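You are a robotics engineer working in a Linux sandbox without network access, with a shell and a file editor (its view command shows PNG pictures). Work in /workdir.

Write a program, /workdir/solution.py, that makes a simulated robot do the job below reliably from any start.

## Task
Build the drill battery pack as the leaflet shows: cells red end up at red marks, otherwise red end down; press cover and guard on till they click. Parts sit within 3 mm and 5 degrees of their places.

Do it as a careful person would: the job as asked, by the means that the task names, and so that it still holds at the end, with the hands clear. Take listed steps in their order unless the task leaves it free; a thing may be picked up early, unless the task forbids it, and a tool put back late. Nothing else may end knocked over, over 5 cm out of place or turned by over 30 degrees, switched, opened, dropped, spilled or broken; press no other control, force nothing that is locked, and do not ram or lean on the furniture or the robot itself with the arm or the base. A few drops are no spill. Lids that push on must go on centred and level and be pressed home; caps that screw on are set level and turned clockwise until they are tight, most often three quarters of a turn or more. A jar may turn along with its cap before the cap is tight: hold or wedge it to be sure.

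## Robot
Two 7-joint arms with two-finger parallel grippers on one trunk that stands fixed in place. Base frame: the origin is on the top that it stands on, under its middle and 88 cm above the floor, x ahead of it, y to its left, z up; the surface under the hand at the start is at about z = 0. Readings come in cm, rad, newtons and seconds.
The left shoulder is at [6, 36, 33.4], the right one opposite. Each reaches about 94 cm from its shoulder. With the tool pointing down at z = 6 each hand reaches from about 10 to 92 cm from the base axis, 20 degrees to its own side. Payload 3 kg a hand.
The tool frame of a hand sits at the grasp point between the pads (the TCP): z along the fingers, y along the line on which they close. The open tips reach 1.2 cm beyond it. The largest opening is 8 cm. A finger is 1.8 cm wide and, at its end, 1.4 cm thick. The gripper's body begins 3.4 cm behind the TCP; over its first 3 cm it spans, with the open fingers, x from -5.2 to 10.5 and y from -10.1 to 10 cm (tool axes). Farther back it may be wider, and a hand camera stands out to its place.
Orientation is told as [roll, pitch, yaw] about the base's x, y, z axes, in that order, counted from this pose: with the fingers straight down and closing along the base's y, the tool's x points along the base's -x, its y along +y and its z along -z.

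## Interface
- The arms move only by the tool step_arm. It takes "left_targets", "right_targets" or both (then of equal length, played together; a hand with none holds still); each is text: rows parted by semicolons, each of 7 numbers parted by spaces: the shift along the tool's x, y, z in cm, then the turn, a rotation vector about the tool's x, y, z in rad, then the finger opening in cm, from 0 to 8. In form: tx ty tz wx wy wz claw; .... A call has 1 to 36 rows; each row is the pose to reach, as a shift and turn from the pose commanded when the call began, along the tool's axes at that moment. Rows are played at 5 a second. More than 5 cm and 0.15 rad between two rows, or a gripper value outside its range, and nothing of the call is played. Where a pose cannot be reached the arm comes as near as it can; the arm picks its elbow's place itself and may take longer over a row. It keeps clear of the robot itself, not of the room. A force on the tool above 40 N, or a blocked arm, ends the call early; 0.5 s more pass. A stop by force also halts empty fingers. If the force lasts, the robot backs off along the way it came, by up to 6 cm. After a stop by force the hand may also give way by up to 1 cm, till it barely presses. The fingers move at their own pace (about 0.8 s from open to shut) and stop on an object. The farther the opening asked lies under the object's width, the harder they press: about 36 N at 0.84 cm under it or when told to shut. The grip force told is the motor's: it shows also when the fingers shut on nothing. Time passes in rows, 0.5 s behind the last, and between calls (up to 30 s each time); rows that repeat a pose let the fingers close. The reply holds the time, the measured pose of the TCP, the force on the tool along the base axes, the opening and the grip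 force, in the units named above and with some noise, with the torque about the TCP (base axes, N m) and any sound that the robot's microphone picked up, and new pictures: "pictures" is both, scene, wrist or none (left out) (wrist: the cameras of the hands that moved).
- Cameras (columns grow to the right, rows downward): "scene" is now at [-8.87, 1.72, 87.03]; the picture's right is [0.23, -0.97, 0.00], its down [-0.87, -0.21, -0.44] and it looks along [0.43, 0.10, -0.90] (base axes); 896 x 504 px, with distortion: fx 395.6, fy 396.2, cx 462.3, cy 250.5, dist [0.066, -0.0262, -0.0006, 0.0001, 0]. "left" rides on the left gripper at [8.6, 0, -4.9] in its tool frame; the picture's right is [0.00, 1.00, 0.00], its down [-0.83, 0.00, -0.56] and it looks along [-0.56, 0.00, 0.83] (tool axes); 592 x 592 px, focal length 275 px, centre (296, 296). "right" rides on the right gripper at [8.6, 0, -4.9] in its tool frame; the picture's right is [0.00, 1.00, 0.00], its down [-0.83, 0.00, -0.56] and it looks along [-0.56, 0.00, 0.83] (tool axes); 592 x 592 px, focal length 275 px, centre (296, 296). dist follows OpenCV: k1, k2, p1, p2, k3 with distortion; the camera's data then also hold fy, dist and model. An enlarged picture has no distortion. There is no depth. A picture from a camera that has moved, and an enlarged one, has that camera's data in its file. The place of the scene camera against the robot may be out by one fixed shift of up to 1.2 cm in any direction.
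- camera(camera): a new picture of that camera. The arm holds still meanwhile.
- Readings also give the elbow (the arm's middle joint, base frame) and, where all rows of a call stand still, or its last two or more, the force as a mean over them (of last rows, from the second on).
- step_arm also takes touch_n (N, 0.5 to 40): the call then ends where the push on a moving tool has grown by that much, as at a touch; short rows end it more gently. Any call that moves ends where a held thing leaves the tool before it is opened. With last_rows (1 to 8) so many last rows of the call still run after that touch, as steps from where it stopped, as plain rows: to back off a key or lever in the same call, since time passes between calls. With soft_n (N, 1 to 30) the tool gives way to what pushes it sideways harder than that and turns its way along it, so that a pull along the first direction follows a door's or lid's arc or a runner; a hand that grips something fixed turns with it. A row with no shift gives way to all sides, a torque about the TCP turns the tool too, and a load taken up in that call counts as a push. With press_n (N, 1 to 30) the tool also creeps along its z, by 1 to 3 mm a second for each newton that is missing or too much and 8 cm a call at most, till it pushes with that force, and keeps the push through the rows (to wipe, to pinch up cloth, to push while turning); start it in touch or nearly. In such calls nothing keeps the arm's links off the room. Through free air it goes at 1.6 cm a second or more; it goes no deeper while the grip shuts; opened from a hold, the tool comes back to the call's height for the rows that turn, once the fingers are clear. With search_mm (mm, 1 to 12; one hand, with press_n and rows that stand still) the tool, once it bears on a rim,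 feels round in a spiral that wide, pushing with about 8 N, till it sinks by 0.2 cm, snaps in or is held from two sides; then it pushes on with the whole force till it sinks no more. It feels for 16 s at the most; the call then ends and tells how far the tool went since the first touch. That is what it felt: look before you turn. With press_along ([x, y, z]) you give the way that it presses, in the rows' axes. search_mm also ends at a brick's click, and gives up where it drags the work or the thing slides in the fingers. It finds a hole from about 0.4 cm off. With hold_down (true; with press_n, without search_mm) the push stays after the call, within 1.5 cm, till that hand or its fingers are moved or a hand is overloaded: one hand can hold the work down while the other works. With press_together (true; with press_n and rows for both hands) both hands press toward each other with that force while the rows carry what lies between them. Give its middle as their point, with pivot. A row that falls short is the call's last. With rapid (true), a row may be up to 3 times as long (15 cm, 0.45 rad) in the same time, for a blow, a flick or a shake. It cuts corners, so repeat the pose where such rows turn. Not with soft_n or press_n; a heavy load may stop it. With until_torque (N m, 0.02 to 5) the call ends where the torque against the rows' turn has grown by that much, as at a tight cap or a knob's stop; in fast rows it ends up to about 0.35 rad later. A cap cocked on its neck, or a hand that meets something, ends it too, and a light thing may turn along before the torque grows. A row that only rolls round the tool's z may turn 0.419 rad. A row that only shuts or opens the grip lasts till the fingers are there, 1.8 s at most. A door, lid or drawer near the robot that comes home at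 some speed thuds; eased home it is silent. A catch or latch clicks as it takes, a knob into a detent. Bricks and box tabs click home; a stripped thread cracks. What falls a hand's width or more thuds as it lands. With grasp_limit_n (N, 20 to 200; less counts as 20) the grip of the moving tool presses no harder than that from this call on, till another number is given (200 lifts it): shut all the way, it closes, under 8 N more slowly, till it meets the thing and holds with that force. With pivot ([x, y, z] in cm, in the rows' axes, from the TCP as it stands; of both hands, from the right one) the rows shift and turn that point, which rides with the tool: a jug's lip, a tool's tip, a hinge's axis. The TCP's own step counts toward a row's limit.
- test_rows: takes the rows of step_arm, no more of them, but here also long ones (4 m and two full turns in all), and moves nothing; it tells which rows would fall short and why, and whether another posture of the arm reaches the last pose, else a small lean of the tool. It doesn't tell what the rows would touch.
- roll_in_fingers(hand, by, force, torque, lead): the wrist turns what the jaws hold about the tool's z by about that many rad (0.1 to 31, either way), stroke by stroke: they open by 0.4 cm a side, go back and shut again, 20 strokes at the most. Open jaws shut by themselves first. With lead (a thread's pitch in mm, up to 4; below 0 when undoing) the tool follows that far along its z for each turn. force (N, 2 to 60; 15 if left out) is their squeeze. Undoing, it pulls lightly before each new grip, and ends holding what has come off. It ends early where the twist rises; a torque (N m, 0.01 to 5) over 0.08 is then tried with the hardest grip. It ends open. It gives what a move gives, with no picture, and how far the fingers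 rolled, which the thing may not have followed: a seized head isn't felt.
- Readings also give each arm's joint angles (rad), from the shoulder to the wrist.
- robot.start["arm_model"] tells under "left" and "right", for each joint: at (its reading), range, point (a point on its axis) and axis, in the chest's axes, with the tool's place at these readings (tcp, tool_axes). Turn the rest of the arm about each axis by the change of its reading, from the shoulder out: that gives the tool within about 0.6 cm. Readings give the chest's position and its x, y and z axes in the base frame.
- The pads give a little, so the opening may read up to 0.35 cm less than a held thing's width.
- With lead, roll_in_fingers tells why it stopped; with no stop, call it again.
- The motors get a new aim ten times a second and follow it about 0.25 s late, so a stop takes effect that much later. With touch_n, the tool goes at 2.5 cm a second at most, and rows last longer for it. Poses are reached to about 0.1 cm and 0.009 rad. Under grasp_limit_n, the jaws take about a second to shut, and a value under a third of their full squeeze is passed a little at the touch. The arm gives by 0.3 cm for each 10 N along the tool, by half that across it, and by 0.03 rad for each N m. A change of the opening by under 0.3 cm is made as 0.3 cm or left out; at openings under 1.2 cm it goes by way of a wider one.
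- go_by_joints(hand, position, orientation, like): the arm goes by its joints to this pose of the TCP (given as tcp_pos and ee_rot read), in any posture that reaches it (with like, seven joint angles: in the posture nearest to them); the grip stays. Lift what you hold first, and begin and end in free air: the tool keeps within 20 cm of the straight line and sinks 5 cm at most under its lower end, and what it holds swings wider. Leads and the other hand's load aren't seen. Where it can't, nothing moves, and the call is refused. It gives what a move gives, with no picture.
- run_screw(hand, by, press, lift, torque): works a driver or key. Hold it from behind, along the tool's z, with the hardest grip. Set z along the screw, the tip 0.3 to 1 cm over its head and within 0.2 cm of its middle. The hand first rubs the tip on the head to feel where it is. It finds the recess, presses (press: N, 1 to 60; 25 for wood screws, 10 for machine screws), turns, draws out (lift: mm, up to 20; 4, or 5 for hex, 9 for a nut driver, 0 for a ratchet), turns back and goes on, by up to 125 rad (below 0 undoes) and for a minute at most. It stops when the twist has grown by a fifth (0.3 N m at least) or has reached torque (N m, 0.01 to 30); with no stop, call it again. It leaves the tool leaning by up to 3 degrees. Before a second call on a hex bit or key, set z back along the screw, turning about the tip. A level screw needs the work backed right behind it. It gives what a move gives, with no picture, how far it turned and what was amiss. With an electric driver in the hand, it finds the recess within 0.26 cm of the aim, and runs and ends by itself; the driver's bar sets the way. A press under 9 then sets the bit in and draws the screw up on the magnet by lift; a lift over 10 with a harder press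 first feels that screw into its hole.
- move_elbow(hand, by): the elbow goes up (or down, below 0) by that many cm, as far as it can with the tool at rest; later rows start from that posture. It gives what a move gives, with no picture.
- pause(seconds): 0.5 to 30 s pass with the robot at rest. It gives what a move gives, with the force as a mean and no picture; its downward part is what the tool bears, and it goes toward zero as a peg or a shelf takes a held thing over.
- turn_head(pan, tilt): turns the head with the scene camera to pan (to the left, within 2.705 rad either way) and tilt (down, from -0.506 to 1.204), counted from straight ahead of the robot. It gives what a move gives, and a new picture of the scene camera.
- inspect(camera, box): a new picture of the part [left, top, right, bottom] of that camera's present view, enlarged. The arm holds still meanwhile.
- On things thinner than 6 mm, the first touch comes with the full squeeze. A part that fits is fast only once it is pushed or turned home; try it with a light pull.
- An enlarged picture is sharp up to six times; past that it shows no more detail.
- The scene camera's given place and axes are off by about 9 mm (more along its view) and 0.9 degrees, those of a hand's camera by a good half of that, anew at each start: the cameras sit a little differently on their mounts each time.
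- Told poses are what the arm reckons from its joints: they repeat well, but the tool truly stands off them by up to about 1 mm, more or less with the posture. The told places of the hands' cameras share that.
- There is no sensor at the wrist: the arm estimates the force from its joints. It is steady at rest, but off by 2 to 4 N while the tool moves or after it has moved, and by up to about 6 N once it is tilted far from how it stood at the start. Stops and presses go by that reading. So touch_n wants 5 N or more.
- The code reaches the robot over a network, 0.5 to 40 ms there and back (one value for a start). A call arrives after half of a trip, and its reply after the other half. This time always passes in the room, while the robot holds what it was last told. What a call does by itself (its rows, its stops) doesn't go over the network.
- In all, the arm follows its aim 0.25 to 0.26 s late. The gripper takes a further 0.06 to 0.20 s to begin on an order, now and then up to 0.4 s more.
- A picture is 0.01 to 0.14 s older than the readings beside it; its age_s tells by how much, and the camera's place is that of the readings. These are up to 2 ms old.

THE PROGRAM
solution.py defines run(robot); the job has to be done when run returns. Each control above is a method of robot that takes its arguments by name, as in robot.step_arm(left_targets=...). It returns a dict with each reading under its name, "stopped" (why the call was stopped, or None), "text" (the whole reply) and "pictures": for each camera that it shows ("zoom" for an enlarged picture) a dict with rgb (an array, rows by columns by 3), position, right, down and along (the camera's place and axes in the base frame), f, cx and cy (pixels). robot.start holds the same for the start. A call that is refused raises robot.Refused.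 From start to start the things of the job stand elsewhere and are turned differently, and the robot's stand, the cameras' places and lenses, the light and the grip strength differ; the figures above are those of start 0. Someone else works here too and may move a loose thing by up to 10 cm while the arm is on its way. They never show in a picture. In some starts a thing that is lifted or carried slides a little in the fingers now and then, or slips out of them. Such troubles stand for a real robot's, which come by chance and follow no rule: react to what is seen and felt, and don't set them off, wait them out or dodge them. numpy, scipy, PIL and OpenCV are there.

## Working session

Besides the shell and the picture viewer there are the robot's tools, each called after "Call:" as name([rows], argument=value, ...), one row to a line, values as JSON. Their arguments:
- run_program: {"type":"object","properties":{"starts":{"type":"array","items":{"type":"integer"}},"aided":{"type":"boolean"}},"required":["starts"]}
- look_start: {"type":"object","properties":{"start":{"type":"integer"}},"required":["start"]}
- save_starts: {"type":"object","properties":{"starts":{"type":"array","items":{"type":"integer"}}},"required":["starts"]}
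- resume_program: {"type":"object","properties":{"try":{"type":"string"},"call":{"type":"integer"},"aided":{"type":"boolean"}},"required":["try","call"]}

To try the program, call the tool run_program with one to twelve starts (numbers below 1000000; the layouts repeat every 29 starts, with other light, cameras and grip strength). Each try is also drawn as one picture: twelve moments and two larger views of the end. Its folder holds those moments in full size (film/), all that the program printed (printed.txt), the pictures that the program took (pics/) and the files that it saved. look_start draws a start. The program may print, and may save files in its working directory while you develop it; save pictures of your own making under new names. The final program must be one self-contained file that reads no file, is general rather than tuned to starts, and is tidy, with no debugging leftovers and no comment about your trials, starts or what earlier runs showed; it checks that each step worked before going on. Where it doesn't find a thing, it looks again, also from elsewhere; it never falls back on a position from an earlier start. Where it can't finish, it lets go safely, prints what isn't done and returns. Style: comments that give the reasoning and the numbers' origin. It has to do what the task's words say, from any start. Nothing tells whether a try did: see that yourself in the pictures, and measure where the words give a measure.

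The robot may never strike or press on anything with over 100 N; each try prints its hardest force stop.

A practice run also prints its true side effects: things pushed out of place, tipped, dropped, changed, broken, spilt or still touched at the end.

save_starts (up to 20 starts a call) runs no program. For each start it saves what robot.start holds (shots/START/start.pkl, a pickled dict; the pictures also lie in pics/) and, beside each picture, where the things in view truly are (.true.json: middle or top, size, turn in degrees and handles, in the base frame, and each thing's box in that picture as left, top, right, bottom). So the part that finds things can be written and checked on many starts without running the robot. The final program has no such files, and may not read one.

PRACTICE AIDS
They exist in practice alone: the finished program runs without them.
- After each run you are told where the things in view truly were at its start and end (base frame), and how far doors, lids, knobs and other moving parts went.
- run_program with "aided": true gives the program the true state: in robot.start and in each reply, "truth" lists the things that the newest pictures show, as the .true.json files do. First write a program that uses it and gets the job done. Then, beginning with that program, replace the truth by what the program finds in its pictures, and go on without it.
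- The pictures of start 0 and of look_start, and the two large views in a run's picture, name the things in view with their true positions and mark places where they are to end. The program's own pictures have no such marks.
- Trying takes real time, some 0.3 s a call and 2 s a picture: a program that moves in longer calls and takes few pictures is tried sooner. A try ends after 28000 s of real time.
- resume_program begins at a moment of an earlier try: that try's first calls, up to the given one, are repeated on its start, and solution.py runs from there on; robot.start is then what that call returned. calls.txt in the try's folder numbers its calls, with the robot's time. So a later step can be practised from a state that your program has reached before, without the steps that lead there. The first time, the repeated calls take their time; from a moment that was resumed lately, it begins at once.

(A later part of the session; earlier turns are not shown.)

```bash
cd /workdir && sed -n 1,350p src/f_job.py
```

```text
# ---------------------------------------------------------------- the job

# Heights of the parts' frames in the finished pack, over the case's top face.
SEATS = {'cell': 0.15, 'plate': 2.3, 'cover': -1.1, 'guard': 6.1}
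# How far over its seat a part is measured in the hand: clear of the pack even if it has slid and tipped.
HOVERS = {'cell': 6, 'plate': 5, 'cover': 11, 'guard': 3}
# A part that stops higher than this over its seat has caught on a rim.
CAUGHT = {'cell': 0.5, 'plate': 0.35, 'cover': 0.9, 'guard': 0.9}
TOUCH = 8                           # N; the force reading wanders by up to 4 N while the tool moves
CLEAR = 16                          # at this height the hand is over all parts, and still under the shoulders

# Where the hands look from: x and y from the case's middle, z, yaw, pitch. Close-ups of the case
# from three sides calibrate the camera; wide views from both long sides of the board show the parts,
# and slanting ones from its two ends show how high the things behind it are.
FIRST_LOOKS = {'left': [(38, 19, 28, 0, 0.4), (38, 5, 34, 0, 0.4), (38, 32, 38, 0, 0.4)],
               'right': [(36, 2, 30, 0, 0.3), (36, -15, 34, 0, 0.3), (36, 20, 34, 0, 0.3)]}
CLOSE_UPS = {'left': [(9, -5, 17, 0, 0.5), (6, -6, 20, -PI / 2, 0), (7, -3, 20, -PI, 0)],
             'right': [(6, -7, 14, 0, 0.6), (3.6, 0.4, 16, PI / 2, 0), (-0.8, 0, 16, PI, 0)]}
WIDE_VIEWS = {'left': [(13, 24, 34, -PI, 0.1), (10, 34, 38, -0.7 * PI, 0.2), (8, 28, 36, 0, 0.4), (1, 27, 46, 0, 0.45)],
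              'right': [(13, 13, 30, PI, 0.1), (11.5, -5, 30, PI, 0), (10, -26, 30, 0.8 * PI, 0), (0, -22, 38, 0, 0.45),
                        (-2, 8, 38, 0, 0.45)]}
TOP_VIEW = (6, 0, 20, 0, 0.6)       # at this pitch the camera looks straight down


class Lost(Trouble):
    """A part is not where it was thought to be."""


class Job:
    def __init__(self, robot):
        self.robot = robot
        self.arms = self.right, self.left = Arm(robot, 'right'), Arm(robot, 'left')
        self.scene, self.red_up = None, {}              # red_up tells each pocket's mark, by (column, row)
        self.avoid = []                                 # the stands at which something went wrong
        self.unclicked = []                             # parts that are in place but have not clicked

    def other(self, arm):
        return self.left if arm is self.right else self.right

    # -- getting about

    def glide(self, arm, *goals, **options):
        arrived = arm.glide(*goals, **options)
        self.check_load(arm)
        return arrived

    def check_load(self, arm):
        if arm.load and arm.opening < arm.hold.width - 0.7:
            part, arm.load = arm.load, None
            raise Lost(f'the {part.kind} slipped out of the {arm.side} hand')

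    def outfit(self, arm):
        """Points on a hand and on its load, which may have slid, in the tool frame."""
        if not arm.load:
            return np.r_[HAND_POINTS, finger_points(arm.grip)]
        load = apply(arm.hold.frame, skin(arm.load.kind, 0.8))
        return np.r_[HAND_POINTS, finger_points(arm.hold.width), load + (0, 0, 1.5)]

    def way_up(self, arm, height):
        """The poses by which a hand gets to a height: up over the parts, away from the bases, and on."""
        low, porch = max(arm.aim[2, 3], CLEAR), arm.porch(arm.aim)
        return at_height(arm.aim, low), at_height(porch, low), at_height(porch, max(low, height))

    def swing_over(self, arm, goal, joints=None):
        """Lifts the hand and swings it above the goal at the lowest clear height; returns whether there is one."""
        other, points = self.other(arm), self.outfit(arm)
        chart = Chart(self.scene, [arm.load, other.load]) if self.scene else None
        beside = cKDTree(apply(other.tool, self.outfit(other)))

        def clear(first, last, needed):
            path = np.linspace(first, last, 3 + int(14 * abs(last - first).max()))
            tools = arm.forward(path)[0]
            swept = apply_all(tools, points)
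            under_way = np.linalg.norm(tools[:, None, :2, 3] - tools[[0, -1], :2, 3], axis=2).min(1) > 12
            room = min(chart.room(swept).min(), chart.room(arm.link_points(path)).min() + 3) if chart else needed
            return (room >= needed and not (swept[under_way, :, 0] > FAR_SIDE).any()
                    and beside.query(swept.reshape(-1, 3), distance_upper_bound=2)[0].min() > 2)

        refused, low, porch = set(), max(goal[2, 3], CLEAR), arm.porch(goal)
        for needed, height in product((4, 2), (CLEAR, 22, 30, 40)):
            way, end = self.way_up(arm, height), at_height(porch, max(low, height))
            rising = length(way[-1] - arm.aim) > 0.3
            first, last = arm.posture(way[-1], arm.joints) if rising else arm.joints, arm.posture(end, joints)
            if first is None or last is None or height in refused or not clear(first, last, needed):
                continue
            if rising and not arm.can_glide(*way):
                continue
            arm.parked = False
            if rising and not self.glide(arm, *way, pace=4):
                raise Trouble(f'the {arm.side} hand was stopped on its way up')
            if not clear(arm.joints, last, needed):     # the arm has chosen another posture than was foreseen
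                continue
            arrived = arm.swing(end, last)
            self.check_load(arm)
            if arrived and length(porch - goal) > 0.3:
                arrived = self.glide(arm, at_height(porch, low), at_height(goal, low))
            if arrived:
                return True
            if arrived is not None:
                raise (Lost if arm.reply['stopped'] else Trouble)(f'the {arm.side} hand did not get where it was sent')
            refused.add(height)
        return False

    def slant_up(self, arm):
        """Rises aslant, in the clearest direction, where the robot's own body bars the way straight up."""
        if not self.scene or arm.can_glide(*self.way_up(arm, 30)):
            return
        chart, points = Chart(self.scene, [arm.load]), self.outfit(arm)
        ends = [shift(*6 * way[:2, 0], rise) @ arm.aim for rise in (8, 3) for way in spun(np.eye(4), 8)]
        rooms = [chart.room(apply_all(np.linspace(arm.aim, end, 9)[1:], points), 0).min() for end in ends]
        for room, end in sorted(zip(rooms, ends), key=lambda pair: -pair[0]):
            if room and arm.can_glide(end, at_height(end, max(30, end[2, 3]))):
                self.glide(arm, end, pace=1, touch_n=TOUCH)
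                return

    def travel(self, arm, goal, joints=None):
        """Brings the hand above the goal.

        Where one swing would go too wide, it does its turning close to the robot, and it comes and goes to
        places near the machines from the front.
        """
        hub = 34, 0.45 * arm.pivots[0, 1], 38
        before, after = ([(pose((36, tool[1, 3], 30), tool[:3, :3]), posture)] * int(tool[0, 3] > 40)
                         for tool, posture in ((arm.aim, arm.joints), (goal, joints)))
        stops = [*before, (pose(hub, arm.aim[:3, :3]), arm.joints), (pose(hub, goal[:3, :3]), joints),
                 *after, (pose(hub, DOWN), None)]
        while not self.swing_over(arm, goal, joints):
            if not stops:                               # a straight line stays narrow, and ends in a better place
                self.slant_up(arm)
                self.glide(arm, *self.way_up(arm, 30), pose(hub, arm.aim[:3, :3]))
                arm.untwist()
                raise Trouble(f'the {arm.side} hand has no clear way')
            self.swing_over(arm, *stops.pop(0))

    def park(self, arm):
        """Takes an arm high up and out to its own side."""
        if not arm.parked:
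            self.travel(arm, tool_pose((28, 1.55 * arm.pivots[0, 1], 48)))
            arm.parked = True

    def bring(self, stand, rise=0):
        """Brings a hand above its stand, by this much at least, with the other one out of the way."""
        self.park(self.other(stand.arm))
        self.travel(stand.arm, shift(z=rise) @ stand.tool, stand.joints)

    # -- looking

    def visit(self, arm, spot, origin, lift=0):
        """Goes to a looking place; returns whether it could."""
        x, y, z, yaw, pitch = spot
        self.park(self.other(arm))
        try:
            self.travel(arm, tool_pose((origin[0] + x, origin[1] + y, z + lift), yaw, pitch))
        except Trouble:
            return False
        return True

    def calibrate(self, arm, lift):
        """Finds the case, and from it the camera's mount and white balance. Returns the wide views taken.

        The close-ups give the mount's place. Its roll shows best in the wide views, which lie far apart.
        """
        for spot in FIRST_LOOKS[arm.side]:
            if arm.case is None and self.visit(arm, spot, (0, 0), lift):
                first = arm.look()
                arm.case = find_case(first, (spot[0] - 6, spot[1]), 30)
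        if arm.case is None:
            raise Trouble('the case is nowhere to be seen')
        sightings, misses = [], []

        def sight(view):
            rough = find_case(view, arm.case[:2, 3], 10)
            if rough is not None:
                seen, share = fit_part([view], 'case', rough, [1, 1, 1, 0.1, 0.1, 0.1], (0.5, 0.25, 0.12, 0.08))
                if share > 0.7:
                    sightings.append((view, inverse(view.frame) @ seen))
                    arm.case, miss = calibrate(arm.camera, sightings)
                    misses.append(miss)
            return view

        sight(first)
        close = [sight(arm.look(apply(arm.case, block((-9, 9), (-5, 5), (0, 0), 20))))
                 for spot in CLOSE_UPS[arm.side] if self.visit(arm, spot, arm.case[:2, 3], lift)]
        wide = [first] + [sight(view) for view in self.look_around(arm, lift)]
        if len(close) < 2 or len(sightings) < 4 or misses[-1] > 0.12:
            raise Trouble(f'the {arm.side} camera could not be calibrated')
        colours = mark_colours(close, arm.case)
        self.red_up = {pocket: green < 0.6 * red for pocket, (red, green, _) in colours.items()}
        white = np.median([colour for pocket, colour in colours.items() if not self.red_up[pocket]], axis=0)
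        arm.camera.balance = np.float32(white.mean() / white)
        return wide

    def look_around(self, arm, lift):
        return [arm.look() for spot in WIDE_VIEWS[arm.side] if self.visit(arm, spot, arm.case[:2, 3], lift)]

    def survey(self, lift):
        """The first look at everything. The start pictures count too."""
        for arm in self.arms:
            arm.case, arm.camera = None, Camera()
        views = [arm.view(self.robot.start['pictures'][arm.side]) for arm in self.arms
                 if length(arm.tool[:3, 3] - self.robot.start[arm.side + '_tcp_pos']) < 0.01]
        for arm in self.arms:                           # straight back, away from the machines
            if arm.aim[0, 3] > 40:
                arm.glide(shift(x=38 - arm.aim[0, 3]) @ arm.aim, pace=4)
        for arm in (self.left, self.right):
            views += self.calibrate(arm, lift)
        self.scene = Scene(self.right.case)
        self.find_parts(views, [])

    def find_parts(self, views, known):
        """Finds the loose parts anew, other than the known ones; returns whether none is missing."""
        scene = self.scene
        scene.parts = list(known)
        for kind, count in COUNTS.items():
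            scene.find(views, kind, count - sum(part.kind == kind for part in [*scene.packed.values(), *known]))
        scene.carve(views)
        return len(scene.parts) + len(scene.packed) == sum(COUNTS.values())

    def check_cells(self):
        """Sees from above which pockets are filled rightly, and returns the cells that are upside down."""
        arm, wrong = self.right, []
        if not self.visit(arm, TOP_VIEW, arm.case[:2, 3]):
            raise Trouble('the case cannot be looked into')
        views = [arm.look(apply(arm.case, block((-9, 9), (-5, 5), (0, 3), 20)))]
        for pocket, red_up in self.red_up.items():
            seat = self.seats(pocket)[0]
            upright = shift(*seat[:3, 3])
            # Each end shows its colour in a ring round its contact. Blur takes up to half of the thin green one.
            green, red = (shown(views, apply(upright, ring((radius + CELL_R) / 2, CELL_HALF)), colour) > 0.3
                          for radius, colour in zip(CONTACT_R, ('green', 'red')))
            contact = apply(upright, ring(0.25, CELL_HALF))
            if (red or green) and shown(views, contact, 'grey') - shown(views, contact, 'dark') < 0.5:
                continue                                # a dropped cell lies across the pocket and hides it
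            self.scene.packed.pop(pocket, None)
            if red if red_up else green:
                self.scene.packed[pocket] = Part('cell', seat)
            elif red or green:
                wrong.append(Part('cell', seat @ turn(x=PI)))
        return wrong

    def look_again(self, failures):
        """A new survey, a little higher each time. The second arm joins in if a part is missing or trouble lasts."""
        wrong = [] if 'plate' in self.scene.packed else self.check_cells()
        views = []
        for arm in self.arms:
            views += self.look_around(arm, 2 * (failures - 1))
            if self.find_parts(views, wrong) and failures < 2:
                break

    def look_down_on(self, part):
        """Looks at a part from high above it, which shows best how much room there is round it."""
        x, y = part.frame[:2, 3]
        eyes = spun(shift(min(x, FAR_SIDE - 8), y, 44) @ turn(x=PI), 8)
        stand = bare_stand(self.arms, eyes @ inverse(pose(CAMERA_PLACE, CAMERA_AXES)), 8, Chart(self.scene))
        if stand.arm:
            self.bring(stand)
            self.scene.carve([stand.arm.look()])

    def find_held(self, viewer, holder):
        """Measures where the holder's part sits in its fingers, for it may have slid and tipped.

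        Returns whether the part could be made out.
        """
        kind, tool, held = holder.load.kind, holder.tool, holder.hold.frame
        points = apply(tool @ held, skin(kind, 0.8))
        view = viewer.look(np.r_[points + 1, points - (1, 1, 2)])
        reaches, axes = (0.6, 0.3, 0.15, 0.08), tool[:3, :3]
        if kind == 'guard':
            # It is too small to show how far it has tipped, so it only passes if it has not moved.
            # From so near, glare and shade may spoil its colour, so it may pass by its edges alone.
            spread = [0.15, 0.05, 0.15, 0.005, 0.01, 0.005]
            best = max((fit_part([view], kind, tool @ held, spread, reaches[1:], axes, coloured=coloured)
                        for coloured in (True, False)), key=lambda each: each[1])
            found = best[1] > (0.8 if viewer is holder else 0.5)        # from the other hand, a finger hides one side
        else:
            # Pads that hold it well leave it free only to move along their faces. Mostly it has not moved at all.
            spread = [0.5, 0.08, 0.5, 0.01, 0.2, 0.01]
            fits = [fit_part([view], kind, tool @ held, spread, reaches[first:], axes) for first in (2, 0)]
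            best = fits[int(fits[1][1] > fits[0][1] + 0.02)]
            for sag, across, pivot, along in product((0, 0.15, -0.15), (0, 0.7, -0.7), (0, 0.25, -0.25), (0, 0.7, 1.4)):
                if best[1] < 0.75:
                    guess = tool @ turn(x=sag, y=pivot) @ shift(across, 0, along) @ held
                    fit = fit_part([view], kind, guess, [0.5, 0.3, 0.5, 0.1, 0.2, 0.03], reaches, axes)
                    best = max(best, fit, key=lambda each: each[1])
            found = best[1] > 0.5
        frame = best[0]
        if kind == 'cell':                              # blur thickens so slim a thing: it looks up to 2.5 % nearer
            ray = (frame - view.frame)[:3, 3]
            nearer = (tool @ held - frame)[:3, 3] @ ray / (ray @ ray)
            frame = shift(*ray * np.clip(nearer, 0, 0.025)) @ frame
        if found:
            holder.hold = holder.hold._replace(frame=inverse(tool) @ frame)
        return found

    # -- taking and leaving

    def reach(self, part, stand):
        """Looks at a part from just above, in case it has been moved, and brings the fingers down beside it.

        Returns the hold that they will have.
        """
        arm, hold = stand.arm, stand.hold
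        self.bring(stand, 6)
        arm.grip = hold.opening
        if not arm.glide(shift(z=6) @ stand.tool, hold=1):
            raise Trouble(f'the {arm.side} hand did not get above the {part.kind}')
        view = arm.look()
        frame, share = self.scene.refit(view, part)
        if share < 0.5 or length(frame[:3, 3] - part.frame[:3, 3]) > 1.5:
            raise Lost(f'the {part.kind} is not where it was')
        exact = frame @ inverse(part.frame) @ stand.tool
        back = (stand.tool - exact)[:3, 3]              # where room is tight, the pads may be up to 0.4 off instead
        part.frame = frame
        self.scene.carve([view])
        chart = Chart(self.scene)
        for slack in np.linspace(0, back * min(1, 0.4 / max(length(back), 0.01)), 4):
            stand = best_stand(arm, hold, [shift(*slack) @ exact @ hold.frame], arm.grip, chart)
            if stand.arm:
                break
        if not stand.arm or not arm.can_glide(shift(z=5) @ stand.tool, stand.tool):
            raise Trouble(f'there is no room to take the {part.kind} this way')
        if not arm.glide(shift(z=5) @ stand.tool, stand.tool, pace=1, hold=1, touch_n=TOUCH):
            raise Lost(f'the {arm.side} hand touched something on its way to the {part.kind}')
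        x, _, z = between(stand.tool, exact)[:3]        # along y the fingers bring it to the middle
        return hold._replace(frame=shift(x, 0, z) @ hold.frame)

    def shove(self, part, stand, move):
        """Pushes a part aside, slowly so that it does not roll on."""
        arm = stand.arm
        self.avoid.append((arm.side, stand.tool))
        self.reach(part, stand)
        start, way = arm.aim, unit(move)
        arm.glide(shift(*move + way * RUN_UP) @ start, pace=0.25, hold=1, touch_n=TOUCH)
        part.frame = shift(*way * max((arm.tool - start)[:3, 3] @ way - RUN_UP, 0)) @ part.frame
        if not arm.glide(shift(*-way) @ arm.aim, shift(*-way) @ shift(z=6) @ arm.aim, pace=1):
            raise Lost(f'the {arm.side} hand did not get clear of the {part.kind}')
        self.avoid.pop()

    def grasp(self, arm, part, hold):
        arm.set_grip(0)
        over = 0.2                                      # the pads give, so the opening reads low rather than high
        if part.kind == 'guard' and hold.gap >= LOOSE:  # it may stay askew, up to its diagonal, and slip square later
            hold, over = hold._replace(width=2 * min(GUARD_HALF)), 1.6
        elif part.kind == 'guard' and abs(arm.opening - hold.width) > 0.22:
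            # Its sides differ by only 0.4, so the fingers tell better than a picture which they have.
            hold = hold._replace(frame=hold.frame @ turn(z=PI / 2), width=2 * sum(GUARD_HALF) - hold.width)
        if not -0.4 < arm.opening - hold.width < over:
            arm.set_grip(hold.opening)
```

```bash
cd /workdir && sed -n 351,680p src/f_job.py
```

```text
            raise Lost(f'the {arm.side} hand did not get hold of the {part.kind}')
        arm.load, arm.hold, arm.first_hold = part, hold, hold

    def draw_out(self, arm):
        """Takes the load out sideways where it cannot go straight up."""
        raised = shift(z=BOARD_TOP + 0.3) @ arm.aim
        move = sidestep(raised, arm.hold, arm.load.kind, Chart(self.scene, [arm.load]))
        if move.any() and not self.glide(arm, raised, shift(*move) @ raised, pace=0.5, touch_n=TOUCH):
            raise Trouble(f'the {arm.load.kind} touched something on its way out')

    def let_go(self, arm, retreat, gap):
        part, arm.load = arm.load, None
        part.frame = arm.tool @ arm.hold.frame
        arm.set_grip(max(arm.hold.width, arm.opening) + gap)
        if not arm.glide(retreat, pace=2):
            raise Lost(f'the {arm.side} hand did not get clear of the {part.kind}')

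    def hand_over(self, giver):
        """Passes a part to the other hand, which takes it by its free end."""
        taker, part = self.other(giver), giver.load
        for give, take in meetings(giver, taker, Chart(self.scene, [part]))[:8]:
            try:
                self.bring(give)
                self.travel(taker, take.tool @ shift(z=-7), take.joints)
                break
            except Lost:
                raise
            except Trouble:
                continue
        else:
            raise Trouble('the hands cannot meet')
        taker.grip = take.hold.opening
        if not (self.glide(giver, give.tool) and taker.glide(take.tool @ shift(z=-5), hold=1)):
            raise Trouble('the hands did not meet')
        planned = give.tool @ giver.hold.frame
        if not self.find_held(taker, giver):
            taker.glide(take.tool @ shift(z=-7))
            raise Trouble(f'the {part.kind} cannot be made out in the {giver.side} hand')
        tool = giver.tool @ giver.hold.frame @ inverse(planned) @ take.tool
        try:
            if not taker.glide(tool @ shift(z=-3), tool, pace=0.6, hold=1, touch_n=TOUCH):
                raise Trouble('the taking hand touched something')
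            self.grasp(taker, part, take.hold)
        except Trouble:
            taker.glide(tool @ shift(z=-7))
            raise
        self.let_go(giver, giver.aim @ shift(z=-7), WIDE)
        self.park(giver)

    def stand_for(self, arm, goals):
        """The best stand for setting the load down at one of the goals."""
        # The last 0.3 cm are left to touch, so fingertips that come a little low are no obstacle.
        stand = best_stand(arm, arm.hold, shift(z=0.3) @ np.array(goals), arm.hold.width + NARROW / 2,
                           Chart(self.scene, [arm.load]), avoid=self.avoid)
        if not stand.arm:
            raise Trouble(f'the {arm.side} hand has no room to set the {arm.load.kind} down')
        return stand._replace(tool=shift(z=-0.3) @ stand.tool)

    def hover(self, arm, above):
        if not self.glide(arm, at_height(above, max(arm.aim[2, 3], above[2, 3])), above):
            raise Trouble(f'the {arm.side} hand did not get the {arm.load.kind} above its place')

    def bring_above(self, arm, goals):
        """Carries the load over the best of the goals and returns the tool's pose for setting it exactly there."""
        kind, trim = arm.load.kind, arm.case @ inverse(self.scene.case)     # each arm has its own small errors of place
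        stand = self.stand_for(arm, goals)
        self.bring(stand, HOVERS[kind])
        for _ in range(3):                              # a part that hangs loosely tips again when it is righted
            self.hover(arm, shift(z=HOVERS[kind]) @ trim @ stand.tool)
            if not self.find_held(arm, arm):
                raise Trouble(f'the {kind} cannot be made out in the {arm.side} hand')
            seat = stand.tool @ stand.hold.frame
            tool = seat @ inverse(arm.hold.frame)
            change = length(between(stand.tool, tool) * (1, 1, 1, 8, 8, 8))
            if change > 0.3:                            # more than the chart's margins cover
                stand = self.stand_for(arm, [seat])
            if change < 0.6:
                return trim @ tool
        raise Trouble(f'the {kind} does not stay put in the {arm.side} hand')

    def lower(self, arm, tool):
        """Lowers the load to a pose of the tool, or until it touches; returns how far above it stopped."""
        self.glide(arm, at_height(tool, arm.aim[2, 3] - 0.5), shift(z=-0.15) @ tool, pace=0.45, touch_n=TOUCH)
        return arm.tool[2, 3] - tool[2, 3]

    def set_aside(self, arm, goals):
        """Sets the load down on bare wood, by touch."""
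        part = arm.load
        try:
            stand = self.stand_for(arm, goals)
        except Trouble:                                 # it has slid into an awkward hold, and the wood will right it
            arm.hold = arm.first_hold
            stand = self.stand_for(arm, goals)
        self.avoid.append((arm.side, stand.tool))
        self.bring(stand, 5)
        self.hover(arm, shift(z=5) @ stand.tool)
        if self.lower(arm, stand.tool) > 2.5:           # more than any slide accounts for
            raise Lost(f'the {part.kind} met something before it was down')
        self.avoid.pop()
        self.let_go(arm, shift(z=5) @ arm.aim, WIDE)
        part.frame = stand.tool @ arm.hold.frame
        if part.kind == 'guard' and part.frame[2, 2] > 0:
            spot = part.frame[:2, 3]
            part.frame = shift(*spot, BOARD_TOP * self.scene.inside(BOARD, spot)) @ turn(z=heading(part.frame))

    def seats(self, step):
        """The poses of a part that finish a step."""
        case = self.scene.case
        if step in self.red_up:
            column, row = step
            pocket = case @ shift(column * PITCH, row * ROW, SEATS['cell'])
            return spun(pocket @ turn(x=0 if self.red_up[step] else PI), 4)
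        if step == 'guard':
            return spun(case @ shift(TOWER_X, 0, SEATS[step]), 2)
        return [case @ shift(z=SEATS[step])]

    def fit_in(self, arm, step):
        """Lowers the load into its seat by touch, feeling for the way in where it catches."""
        part, clicks = arm.load, arm.clicks
        for _ in range(3):
            tool = self.bring_above(arm, self.seats(step))
            if self.lower(arm, tool) > CAUGHT[part.kind]:
                arm.push(10, 3, search_mm=3)
                self.check_load(arm)
            if arm.tool[2, 3] - tool[2, 3] < CAUGHT[part.kind]:
                break
        else:
            raise Trouble(f'the {part.kind} does not go in')
        fast = step in ('cover', 'guard') and self.press_home(arm, clicks)
        self.let_go(arm, at_height(arm.aim, max(CLEAR, arm.aim[2, 3] + 6)), NARROW)
        if part.kind != 'cell' and not fast:            # the cells are looked at together
            self.confirm(arm, part)
        self.scene.parts.remove(part)
        self.scene.packed[step] = Part(part.kind, self.seats(step)[0])
        if step in ('cover', 'guard') and not fast:
            self.unclicked.append(step)
            self.press_on_top(step)

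    def press_home(self, arm, clicks):
        """Presses harder and harder until there is one more click than so many; returns whether there is."""
        for force in (20, 30, 30):
            if arm.clicks == clicks:
                arm.push(force, 8)
        if arm.clicks == clicks:                        # 30 N is the most to be asked for; each further mm adds 3 N
            arm.glide(shift(z=-0.25) @ arm.aim, pace=0.05, hold=3)
        arm.push(3, 8)                                  # else the hand would spring down when it lets go
        return arm.clicks > clicks

    def press_on_top(self, kind):
        """Presses a part home with shut fingertips, which cannot slide along it as a grip can."""
        x, top = (-1, COVER_TOP) if kind == 'cover' else (0, GUARD_TOP)     # beside the cover's chimney
        spot = self.scene.packed[kind].frame @ tool_pose((x, 0, top + TIP + 3))
        stand = bare_stand(self.arms, spun(spot, 4), 0, Chart(self.scene))
        if not stand.arm:
            raise Trouble(f'no hand can press on the {kind}')
        arm, clicks = stand.arm, stand.arm.clicks
        self.bring(stand)
        arm.set_grip(0)
        on_top = arm.glide(stand.tool) and self.lower(arm, shift(z=-3) @ stand.tool) < 1.5
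        fast = on_top and self.press_home(arm, clicks)
        arm.glide(shift(z=3) @ stand.tool)
        if not fast:
            raise Trouble(f'the {kind} does not click')
        self.unclicked.remove(kind)

    def confirm(self, arm, part):
        """Looks whether a part that has been let go sits at its place, rather than on a pin or a rim."""
        seat, view = arm.case @ inverse(self.scene.case) @ self.seats(part.kind)[0], arm.look()
        frame, share = seat, 0.0
        for rise, lean in ((0, 0), (1, 0), (0.5, 0.07), (0.5, -0.07), (2, 0)):
            if share < 0.7:
                fit = fit_part([view], part.kind, seat @ shift(z=rise) @ turn(y=lean), [0.3] * 3 + [0.05] * 3,
                               (0.6, 0.3, 0.15, 0.1))
                frame, share = max((frame, share), fit, key=lambda each: each[1])
        if share < 0.5 and shown([view], apply(seat, probes(part.kind, -0.3)), SHAPES[part.kind][0][5]) < 0.3:
            raise Lost(f'the {part.kind} is not on the pack')
        if share > 0.6 and length(between(seat, frame) * (1, 1, 1, 5, 5, 5)) > CAUGHT[part.kind] + 0.15:
            part.frame = frame
            raise Trouble(f'the {part.kind} sits askew')

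    # -- the steps

    def fetch(self, route):
        """Takes a route's part into the hand that is to set it down, and returns that arm."""
        _, part, pick, place = route
        self.avoid.append((pick.arm.side, pick.tool))
        self.grasp(pick.arm, part, self.reach(part, pick))
        self.draw_out(pick.arm)
        if place.arm is not pick.arm:
            self.hand_over(pick.arm)
        self.avoid.pop()
        return place.arm

    def plan(self, scene, parts, step, limit=WORST_COST):
        """The best route for a step, or None; and the free spots, if it first leads to one of those.

        Only the guard is easier to take for such a detour, as any grip will do for it then.
        """
        direct = best_route(self.arms, scene, parts, self.seats(step), self.avoid, limit)
        limit = (direct.cost if direct else limit) - DETOUR_COST
        if limit > 0 and (step == 'guard' or not direct):
            spots = free_spots(self.arms, scene, parts[0])
            aside = best_route(self.arms, scene, parts, spots, self.avoid, limit, exact=False)
            if aside:
                return aside._replace(cost=aside.cost + DETOUR_COST), spots
        return direct, None

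    def plan_shove(self, parts, step):
        """The shove that opens the best route for a step, or None."""
        best, limit = None, WORST_COST
        for part in parts:
            frame = part.frame
            for stand, move in shoves(self.arms, self.scene, part, self.avoid):
                part.frame = shift(*move) @ frame
                route, _ = self.plan(self.scene, [part], step, limit - stand.cost)
                part.frame = frame
                if route:
                    best, limit = (part, stand, move), stand.cost + route.cost
        return best

    def move_out(self, part, spots, limit=WORST_COST):
        """Takes a part to one of the spots, if that costs less than the limit."""
        route = best_route(self.arms, self.scene, [part], spots, self.avoid, limit, exact=False)
        if route:
            self.set_aside(self.fetch(route), spots)

    def free_tucked(self):
        """Moves out what lies under something, for the hand needs the room over the empty case to draw it back."""
        chart = Chart(self.scene, self.scene.parts)
        for part in self.scene.parts:
            points = apply(part.frame, skin(part.kind, 0.8))
            if headroom(points, points[:, 2].max() + 2, chart) < 3 and not self.scene.inside(JIG, part.frame[:3, 3]):
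                self.move_out(part, free_spots(self.arms, self.scene, part, anyhow=True))

    def free_guard(self):
        """Moves the guard to an open spot beforehand, if the covered pack would stand in the hand's way."""
        for guard in [part for part in self.scene.parts if part.kind == 'guard']:
            later = copy(self.scene)
            later.packed = {**later.packed, 'cover': Part('cover', self.seats('cover')[0])}
            spots = free_spots(self.arms, later, guard)
            later.parts = [guard]
            route, _ = self.plan(later, [guard], 'guard')
            self.move_out(guard, spots, (route.cost if route else WORST_COST) - DETOUR_COST - 1)    # it has to gain 1

    def do(self, step):
        """Puts one part into the pack. One that lies awkwardly is first shoved aside or set down better."""
        kind = 'cell' if step in self.red_up else step
        for _ in range(5):
            parts = [part for part in self.scene.parts if part.kind == kind]
            if not parts:
                raise Lost(f'there is no {kind} to be seen')
            # What lies on the pack is in the way, so it comes first.
            parts = [part for part in parts if self.scene.inside(JIG, part.frame[:3, 3], -1)] or parts
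            route, spots = self.plan(self.scene, parts, step)
            for part in parts:
                if not route:
                    self.look_down_on(part)
                    route, spots = self.plan(self.scene, [part], step)
            shove = not route and self.plan_shove(parts, step)      # the last resort, for the part may only turn
            if shove:
                self.shove(*shove)
            elif not route:
                raise Lost(f'no hand can take the {kind}')
            elif spots:
                self.set_aside(self.fetch(route), spots)
            else:
                return self.fit_in(self.fetch(route), step)
        raise Trouble(f'the {kind} cannot be brought to the pack')

    def steps_left(self):
        """The leaflet's steps that are not done: back row, front row, plate, cover, guard."""
        back = int(np.sign(self.scene.case[0, 1]))      # the row that is farther from the robot
        steps = [(column, row) for row in (back, -back) for column in range(-2, 3)] + ['plate', 'cover', 'guard']
        return [step for step in steps if step not in self.scene.packed]

    def build(self):
        """Works through the steps. After a trouble, what is held is put down and what is lost is looked for."""
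        failures, lost = 0, False
        for _ in range(60):                             # the 13 steps, with plenty of repeats
            try:
                if not self.scene:
                    self.survey(2 * failures)
                for arm in self.arms:
                    if arm.load:
                        self.set_aside(arm, free_spots(self.arms, self.scene, arm.load, anyhow=True))
                if lost:
                    self.look_again(failures)
                    lost = False
                if not self.scene.packed and failures < 4:
                    self.free_tucked()
                if self.steps_left()[0] == 'plate':
                    if self.check_cells() or self.steps_left()[0] != 'plate':
                        raise Lost('a cell is not in its pocket as marked')
                    if failures < 4:
                        self.free_guard()
                self.do(self.steps_left()[0])
                failures = 0
            except Exception as trouble:                # a refused call, or a picture that upsets a fit, counts too
                failures, lost = failures + 1, bool(self.scene) and (lost or type(trouble) is not Trouble)
                print(f'Trouble: {trouble}.')
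            if failures == 8 or self.scene and not self.steps_left():
                break

    def withdraw(self, arm):
        """Leaves the hand empty and clear. A part that is still held goes down on whatever is under it."""
        try:
            if arm.load:
                start = arm.aim
                self.lower(arm, at_height(start, TIP))
                self.let_go(arm, start, WIDE)
            self.park(arm)
        except (Trouble, self.robot.Refused) as trouble:
            print(f'Trouble: {trouble}.')

    def report(self):
        if not self.scene:
            return 'Not done: the whole pack.'
        left = self.steps_left()
        cells = sum(step in self.red_up for step in left)
        missing = ([f'{cells} of the cells'] * (cells > 0) + [f'the {step}' for step in left[cells:]]
                   + [f"the {kind}'s click" for kind in self.unclicked])
        return f"Not done: {', '.join(missing)}." if missing else 'The pack is built.'


def run(robot):
    job = Job(robot)
    job.build()
    for arm in job.arms:
        job.withdraw(arm)
    print(job.report())
```

```bash
cd /workdir && cat src/dev_hooks.py && cat t_plan.py t_dry.py && ls runs/043_start310 | head -80
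```

```text
# ======== dev hooks
import pickle, time, traceback
np.set_printoptions(precision=3, suppress=True, linewidth=200)
LOG = open('log.txt', 'w')
_print = print
def print(*a, **k):
    if 'file' not in k and a and str(a[0]).startswith('Trouble'):
        import sys
        if not isinstance(sys.exc_info()[1], Trouble): _print(traceback.format_exc(), file=LOG, flush=True)
    _print(*a, **k)
def log(*a): print(*a, file=LOG, flush=True)
def pk(v): return (dict(rgb=v.raw, f=v.focal, cx=v.centre[0]+.5, cy=v.centre[1]+.5), v.tool, v.opening, v.camera.mount, v.camera.balance)
class Spy:
    def __init__(s, r): s.r, s.n, s.t, s.pics = r, 0, 0, 0
    def __getattr__(s, name):
        a = getattr(s.r, name)
        if name in ('start', 'Refused'): return a
        def f(**k):
            s.n += 1
            try: r = a(**k)
            except s.r.Refused as e:
                s.n -= 1; log('  %s REFUSED %s' % (name, str(e)[:100]), k.get('hand'), np.round(k.get('position', 0), 1), np.round(k.get('orientation', 0), 2), np.round(k.get('like', 0), 1)); raise
            s.t = r.get('time', s.t)
            odd = [l for l in r['text'].split('\n') if not l.startswith(('left_', 'right_', 'time', 'chest', 'head', 'truth', 'left joints allow', 'right joints allow', 'hardest', 'stops so far', 'every row'))]
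            if name in ('step_arm', 'go_by_joints'):
                h = k.get('hand') or ('left' if 'left_targets' in k else 'right')
                log('  #%d %.1f %s %s' % (s.n, s.t, name[:4], h[0]), np.round(r[h+'_tcp_pos'], 2), 'o%.2f' % r[h+'_opening'], 'F', r[h+'_contact_force'], 'q', np.round(r[h+'_joint angles'], 1), {x: y for x, y in k.items() if x.endswith(('_n', '_mm'))} or '', ' | '.join(odd)[:700 if 'press_n' in k else 200])
            elif name == 'test_rows' and odd: log('  #%d' % s.n, name, ' | '.join(odd)[:200])
            elif name != 'test_rows': log('  #%d %s' % (s.n, name))
            return r
        return f
def wrap(cls, name, before=None, after=None):
    old = getattr(cls, name)
    def f(s, *a, **k):
        if before: before(s, *a)
        r = old(s, *a, **k)
        if after: after(s, r, *a)
        return r
    setattr(cls, name, f)
def d_stand(s): return '%s c%.1f tilt%.2f yaw%.0f' % (s.arm.side[0], s.cost, np.arccos(np.clip(-s.tool[2, 2], -1, 1)), np.degrees(np.arctan2(-s.tool[1, 0], -s.tool[0, 0])))
def dump(job):
    st = dict(arms=[dict(mount=a.camera.mount, balance=a.camera.balance, case=a.case, parked=a.parked) for a in job.arms], red_up=job.red_up, hues=job.scene.hues, others=job.scene.others,
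              parts=[(p.kind, p.frame) for p in job.scene.parts], done={k: (p.kind, p.frame) for k, p in job.scene.packed.items()}, free=np.packbits(job.scene.free))
    pickle.dump(st, open('state%03d.pkl' % job.robot.n, 'wb'))
wrap(Job, 'do', lambda s, step: (log('STEP', step, 'after call', s.robot.n, 'cpu %.0f' % time.process_time()), dump(s) if step in ((-2, 1), 'plate', 'cover', 'guard') else 0))
wrap(Job, 'fetch', lambda s, r: log(' route %.1f' % r.cost, r.part.kind, r.part.frame[:3, 3].round(1), r.part.frame[:3, 2].round(2), d_stand(r.pick), 'gap', r.pick.hold.gap, '->', d_stand(r.place)))
wrap(Job, 'shove', lambda s, part, stand, move: log(' SHOVE', part.kind, part.frame[:3, 3], d_stand(stand), stand.tool[:3, 3], stand.tool[:3, 1], move))
wrap(Job, 'set_aside', lambda s, *a: log(' ASIDE'))
wrap(Job, 'confirm', lambda s, *a: LAST.update(share=0, n=0), lambda s, r, arm, part: log('  confirm %.2f (%d)' % (LAST['share'], LAST['n']), LAST['frame'][:3, 3]-s.seats(part.kind)[0][:3, 3]))
wrap(Job, 'press_home', None, lambda s, r, *a: log('  press_home', r))
wrap(Job, 'find_parts', lambda s, views, known: pickle.dump([pk(v) for v in views], open('views%03d.pkl' % s.robot.n, 'wb')), lambda s, r, views, known: log(' found', r, [(p.kind[:2], *p.frame[:2, 3].round(1).tolist(), round(float(p.frame[2, 2]), 2)) for p in s.scene.parts]))
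wrap(Job, 'calibrate', None, lambda s, r, arm, lift: log(' cal', arm.side, arm.case[:3, 3], heading(arm.case), between(pose(CAMERA_PLACE, CAMERA_AXES), arm.camera.mount)))
wrap(Scene, 'refit', None, lambda s, r, view, part: log('  refit %.2f' % r[1], r[0][:3, 3]-part.frame[:3, 3], between(part.frame, r[0])[3:]))
_fit = fit_part
LAST = {}
def fit_part(views, kind, *a, **k):
    r = _fit(views, kind, *a, **k); LAST['share'] = max(LAST.get('share', 0), r[1]); LAST['n'] = LAST.get('n', 0)+1; LAST['view'] = views[-1] if views else None; LAST['frame'] = r[0]; return r
def _held_before(s, viewer, holder): LAST.update(hold=holder.hold.frame, share=0, n=0)
def _held(s, r, viewer, holder):
    log('  held %.2f (%d)' % (LAST['share'], LAST['n']), holder.hold.frame[:3, 3]-LAST['hold'][:3, 3], Rotation.from_matrix(holder.hold.frame[:3, :3]@LAST['hold'][:3, :3].T).as_rotvec())
    if holder.load.kind != 'cell' or LAST['share'] < .75: pickle.dump((pk(LAST['view']), holder.load.kind, holder.tool@holder.hold.frame), open('held%03d.pkl' % s.robot.n, 'wb'))
wrap(Job, 'find_held', _held_before, _held)
wrap(Job, 'lower', None, lambda s, r, arm, tool: log('  lowered %.2f' % r, between(tool, arm.tool)))
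wrap(Arm, 'push', None, lambda s, r, *a: log('  pushed', r, 'part z %.2f' % ((s.tool@(s.hold.frame if s.hold else np.eye(4)))[2, 3]-s.case[2, 3]), s.reply[s.side+'_torque']))
_shown = shown
def _cc(s):
    def shown2(*a):
        r = _shown(*a); LAST['cc'].append(round(float(r), 2)); return r
    LAST['cc'] = []; globals()['shown'] = shown2
def _cc2(s, r): globals()['shown'] = _shown; log('  cells', LAST['cc'], len(r))
wrap(Job, 'check_cells', _cc, _cc2)
_init = Trouble.__init__
def _tr(s, *a): log(' TROUBLE', *a); Exception.__init__(s, *a)
Trouble.__init__ = _tr
STATE = None
def restore(job, st):
    for a, e in zip(job.arms, st['arms']): a.camera.mount, a.camera.balance, a.case, a.parked = e['mount'], e['balance'], e['case'], e['parked']
    sc = job.scene = Scene(job.right.case); job.red_up = st['red_up']; sc.hues, sc.others = st['hues'], st['others']
    sc.free = np.unpackbits(st['free'])[:sc.free.size].reshape(sc.free.shape).astype(bool)
    sc.parts = [Part(*p) for p in st['parts']]; sc.packed = {k: Part(*p) for k, p in st['done'].items()}
_run = run
def run(robot):
    try: _run(Spy(robot))
    except Exception: log(traceback.format_exc()); raise
    log('END cpu %.0f' % time.process_time())

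def resumed(robot, start, state):
    full = pickle.load(open('/workdir/shots/%d/start.pkl' % (start % 29), 'rb'))
    log('start keys', [k for k in full if k not in robot.start], list(robot.start['pictures']))
    for k in full: robot.start.setdefault(k, full[k])
    robot.start['pictures'] = full['pictures']
    job = Job(Spy(robot)); restore(job, pickle.load(open('/workdir/runs/' + state, 'rb')))
    return job
# offline planning of the whole job from a state pkl (uses Job.do with stubs)
from t_meet import *
exec(open('/workdir/src/f_job.py').read())
def desc(s):
    z=s.tool[:3,2]; return '%s c%.1f tilt%.2f yaw%.0f%s'%(s.arm.side[0].upper(),s.cost,np.arccos(np.clip(-z[2],-1,1)),np.degrees(np.arctan2(-s.tool[1,0],-s.tool[0,0])),'' if s.hold.gap==WIDE else ' gap%.1f'%s.hold.gap)
def plan_all(k,sc,thr=4):
    r=Rb(); r.start=pickle.load(open(f'shots/{k%29}/start.pkl','rb')); job=Job(r); job.scene=sc; arms=job.arms
    job.red_up={(c,r):(c%2==0)==(r<0) for r in (1,-1) for c in range(-2,3)}; t0=time.time(); txt=[]; T=[t0]; cur={}
    def dt(): T.append(time.time()); return T[-1]-T[-2]
    def fetch(route):
        cost,part,pick,place=route; extra=''; d=dt()
        if pick.arm is not place.arm:
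            pick.arm.hold=pick.hold; pick.arm.load=part; m=meetings(pick.arm,place.arm,Chart(sc)); extra=' meet %d %.1f'%(len(m),m[0][0].cost+m[0][1].cost if m else -1)
        mv=sidestep(shift(z=1.2)@pick.tool,pick.hold,part.kind,Chart(sc,[part]))
        if mv.any(): extra+=' SIDE %s'%mv.round(1)
        if mv.any() or cost-2.5*(pick.arm is not place.arm)>thr or 'meet 0' in extra: txt.append('   %.1f %s (%.0f,%.0f%s) %s -> %s%s [%.0fs]'%(cost,part.kind,*part.frame[:2,3],'' if part.upright else ' lying',desc(pick),desc(place),extra,d))
        part.frame=place.tool@place.hold.frame; place.arm.aim=place.tool; cur['p']=part; dt(); return place.arm
    def fit_in(arm,step): sc.parts.remove(cur['p']); sc.packed[step]=cur['p']
    def aside(arm,spots): 
        p=cur['p']; txt.append('     aside at %s z %s'%(p.frame[:3,3].round(1),p.frame[:3,2].round(2)))
        if p.kind=='guard' and p.frame[2,2]>0: p.frame=shift(*p.frame[:2,3],.9*sc.inside(BOARD,p.frame[:2,3]))@turn(z=heading(p.frame))
    def shove(part,stand,way): txt.append('   SHOVE %s %s by %s %s tcp %s [%.0fs]'%(part.kind,part.frame[:3,3].round(1),way.round(2),desc(stand),(stand.tool[:3,3].round(1),stand.tool[:3,1].round(2)),dt())); part.frame=shift(*way)@part.frame
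    job.fetch,job.fit_in,job.set_aside,job.shove=fetch,fit_in,aside,shove
    for step in job.steps_left():
        if not sc.packed: job.free_tucked(); txt.append('   -- %.0fs'%dt())
        if step=='plate': job.free_guard(); txt.append('   -- %.0fs'%dt())
        try: job.do(step)
        except Trouble as e: txt.append('   FAIL %s %s'%(step,e))
    print(k%29,'%.0fs'%(time.time()-t0)); print('\n'.join(txt),flush=True)
if __name__=='__main__':
    for f in sys.argv[1:]:
        if f.isdigit(): f=f'tmp/st/start{f}/state.pkl'
        sc=scene_of(f); k=int(f.split('start')[1].split('/')[0])
        plan_all(k,sc)
# kinematic dry run of the whole job on a stored state: finds travel troubles. t_dry.py [-v] statepkl|K ...
from t_meet import *
exec(open('/workdir/src/f_job.py').read())
V='-v' in sys.argv
LOGS=[]
def say(*a):
    LOGS.append(' '.join(map(str,a)))
    if V: print(*a,flush=True)
class Refused(Exception): pass
def fglide(s,*goals,pace=3.0,hold=0,**o):
    for row in s.rows(goals,max(pace,3)):
        q=s.postures(row)
        if not len(q): say('   glide short',s.side,row[:3,3].round(1)); s.reply={'stopped':None,'text':''}; return False
        s.joints=q[np.argmin(((q-s.joints)**2).sum(1)+0.02*s.strain(q))]; s.tool=s.aim=row
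    s.opening=s.hold.width if s.load else s.grip
    s.reply={'stopped':None,'text':''}; return True
def fswing(s,goal,j):
    s.tool=s.aim=goal; s.joints=j; s.reply={'stopped':None,'text':''}; s.nsw=getattr(s,'nsw',0)+1
    if V: print('    swing',s.side[0],goal[:3,3].round(1),j.round(1))
    return True
Arm.glide,Arm.swing=fglide,fswing
Arm.can_glide=lambda s,*g: all(len(s.postures(x)) for x in g)
Arm.look=lambda s,*a: None
def fpush(s,*a,**k): s.clicks+=1
Arm.push=fpush
Scene.refit=lambda s,view,part:(part.frame,1.0)
Scene.carve=lambda s,v: None
Job.find_held=lambda s,a,b: True
Job.confirm=lambda s,a,p: None
Job.check_cells=lambda s: (s.visit(s.right,TOP_VIEW,s.right.case[:2,3]) or say('  no top view'),[])[1]
Job.look_again=lambda s,f: None
def fgrasp(s,arm,part,hold): arm.load,arm.hold,arm.first_hold=part,hold,hold; arm.opening=hold.width
Job.grasp=fgrasp
_ti=Trouble.__init__
def _t(s,*a): say('  TROUBLE',*a,CUR.get('goal','')); Exception.__init__(s,*a)
Trouble.__init__=_t
CUR={}
_tv=Job.travel
def tv(s,arm,goal,joints=None):
    CUR['goal']='from %s to %s z%s x%s %s'%(arm.aim[:3,3].round(1),goal[:3,3].round(1),goal[:3,2].round(2),goal[:3,0].round(2),None if joints is None else joints.round(1)); CUR['a']=(s,arm,goal,joints)
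    n=getattr(arm,'nsw',0); _tv(s,arm,goal,joints); CUR['hub']=CUR.get('hub',0)+(getattr(arm,'nsw',0)-n>1)
Job.travel=tv
_fe=Job.fetch
def fe(s,r):
    if V: print(' route %.1f'%r.cost,r.part.kind,r.part.frame[:3,3].round(1),r.pick.arm.side,r.place.arm.side)
    return _fe(s,r)
Job.fetch=fe
def job_of(f):
    sc=scene_of(f); k=int(f.split('start')[1].split('/')[0])
    r=Rb(); r.Refused=Refused; r.start=pickle.load(open(f'shots/{k%29}/start.pkl','rb')); job=Job(r); job.scene=sc
    job.red_up={(c,r):(c%2==0)==(r<0) for r in (1,-1) for c in range(-2,3)}
    for a in job.arms:
        a.case=sc.case; a.tool=a.aim=tool_pose((28,1.55*a.pivots[0,1],48)); a.joints=a.posture(a.tool); a.parked=True
    return job,k
if __name__=='__main__':
    import builtins
    for f in [a for a in sys.argv[1:] if a!='-v']:
        if f.isdigit(): f=f'tmp/st/start{f}/state.pkl'
        job,k=job_of(f); LOGS.clear(); CUR.clear(); t0=time.time()
        P=builtins.print; builtins.print=lambda *a,**kw: None if str(a[0]).startswith('Trouble:') else P(*a,**kw)
        job.build(); builtins.print=P
        print(f,k%29,job.report(),'%.0fs'%(time.time()-t0),'hubs',CUR.get('hub'),flush=True)
        if not V and LOGS: print('\n'.join(LOGS[:8]),flush=True)
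calls.txt
film
film.png
log.txt
pics
printed.txt
solution.py
state068.pkl
views042.pkl
views068.pkl
views262.pkl
views285.pkl
views295.pkl
views320.pkl
views330.pkl
views355.pkl
views365.pkl
views388.pkl
views398.pkl
views421.pkl
views431.pkl
views455.pkl
views465.pkl
```

```bash
cd /workdir && cat src/a_base.py
```

```text
"""Build the drill battery pack: back row, front row, link plate, cover, guard.

Lengths are in cm and angles in rad; a pose is a 4 x 4 matrix in the base frame.
All measuring is done with the hand cameras, which are first calibrated on the case.
"""
from collections import namedtuple
from copy import copy
from functools import lru_cache
from itertools import product

import cv2
import numpy as np
from scipy import ndimage
from scipy.optimize import least_squares
from scipy.spatial import cKDTree
from scipy.spatial.transform import Rotation

PI = np.pi

# Sizes of the parts, measured by fitting outlines to calibrated pictures. "Half" sizes run from
# the middle. A part's frame lies in the middle of its underside, with x along its length and
# pointing to the end with the tower. The case's frame lies in its top face, the cell's in its
# middle with z pointing to the red end.
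BOARD_TOP = 0.9                     # the job board's thickness; the bench is z = 0
CASE_TOP, CASE_HALF = 3.3, (8.2, 3.8)
PITCH, ROW, POCKET_HALF = 2.64, 2.07, 1.17
MARK_HALF = (1.14, 0.863)           # a red and a white mark together
PIN_X, PIN_TOP = 7.1, 3.3
CELL_R, CELL_HALF, BEVEL = 1.1, 2.15, 0.1
BAND, CONTACT_R = 1.29, (0.88, 0.45)  # where the red starts; the contacts on the green and the red end
PLATE_HALF, PLATE_THICK = (7.7, 3.4), 0.3
TOWER_X, TOWER_HALF, TOWER_TOP = 2.6, (1.3, 1.1), 4.5
COVER_HALF, COVER_TOP = (8.55, 4.15), 5.0
CHIMNEY_HALF, CHIMNEY_BORE, CHIMNEY_TOP = (1.7, 1.5), (1.4, 1.2), 7.2
GUARD_HALF, GUARD_TOP = (1.7, 1.5), 1.5

# Each part as upright prisms: middle (x), half size, corner radius, bottom, top, colour.
SHAPES = {
    'cell': [(0, (CELL_R, CELL_R), CELL_R, -CELL_HALF, CELL_HALF, 'cell')],
    'plate': [(0, PLATE_HALF, 0.43, 0, PLATE_THICK, 'blue'),
              (TOWER_X, TOWER_HALF, 0.05, PLATE_THICK, TOWER_TOP, 'dark')],
    'cover': [(0, COVER_HALF, 0.52, 0, COVER_TOP, 'red'),
              (TOWER_X, CHIMNEY_HALF, 0.05, COVER_TOP, CHIMNEY_TOP, 'red')],
    'guard': [(0, GUARD_HALF, 0.28, 0, GUARD_TOP, 'yellow')],
    'case': [(0, (8.5, 4.1), 0.4, -2.4, -1.1, 'dark'), (0, CASE_HALF, 0.4, -1.1, 0, 'dark')]
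            + [(x, (0.3, 0.3), 0.3, 0, PIN_TOP, 'dark') for x in (-PIN_X, PIN_X)],
}
# The fittings in the case's frame: x range, y range and top above the bench.
BOARD = ((-34.5, 34.5), (-7.1, 15.2), BOARD_TOP)
TRAY = ((-33.8, -9.0), (2.6, 12.8), 1.45)
JIG = ((-9.9, 9.9), (-5.4, 5.4), 2.1)
CASE = ((-8.2, 8.2), (-3.8, 3.8), CASE_TOP)

# The hand, from the robot's data sheet.
TIP = 1.2                           # the fingertips reach this far beyond the TCP
DOWN = np.diag([-1.0, 1.0, -1.0])   # the tool's axes at roll, pitch, yaw = 0
CAMERA_PLACE = np.array([8.6, 0.0, -4.9])
CAMERA_AXES = Rotation.from_matrix([[0, -0.8267, -0.5627], [1, 0, 0], [0, -0.5627, 0.8267]]).as_matrix()


class Trouble(Exception):
    """A step did not work out; the text says which."""


# ---------------------------------------------------------------- geometry

def pose(place=(0, 0, 0), axes=np.eye(3)):
    result = np.eye(4)
    result[:3, :3], result[:3, 3] = axes, place
    return result


def shift(x=0.0, y=0.0, z=0.0):
    return pose((x, y, z))


def turn(x=0.0, y=0.0, z=0.0):
    return pose(axes=Rotation.from_rotvec([x, y, z]).as_matrix())


def step(six):
    """The pose made of a shift and a rotation vector."""
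    return pose(six[:3], cv2.Rodrigues(np.array(six[3:6], float))[0])


def between(start, end):
    """The shift and rotation vector from one pose to another, along the first one's axes."""
    change = inverse(start) @ end
    return np.r_[change[:3, 3], Rotation.from_matrix(change[:3, :3]).as_rotvec()]


def spun(frame, count):
    return [frame @ turn(z=2 * PI * k / count) for k in range(count)]


def inverse(frame):
    return pose(-frame[:3, :3].T @ frame[:3, 3], frame[:3, :3].T)


def apply(frame, points):
    return np.asarray(points, float) @ frame[:3, :3].T + frame[:3, 3]


def apply_all(frames, points):
    return points @ frames[:, :3, :3].transpose(0, 2, 1) + frames[:, None, :3, 3]


def unit(vector):
    return vector / np.maximum(np.linalg.norm(vector, axis=-1, keepdims=True), 1e-9)


def length(vector):
    return float(np.linalg.norm(vector))


def heading(frame):
    return float(np.arctan2(frame[1, 0], frame[0, 0]))


def tool_pose(place, yaw=0.0, pitch=0.0):
    return shift(*place) @ turn(z=yaw) @ turn(y=pitch) @ pose(axes=DOWN)


def at_height(frame, z):
    return shift(z=z - frame[2, 3]) @ frame


def block(xs, ys, zs, gap=0.6):
    """Points that fill the box with these ranges, no farther apart than gap."""
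    axes = [np.linspace(low, high, int(np.ceil(abs(high - low) / gap)) + 1) for low, high in (xs, ys, zs)]
    return np.stack(np.meshgrid(*axes, indexing='ij'), -1).reshape(-1, 3)
```

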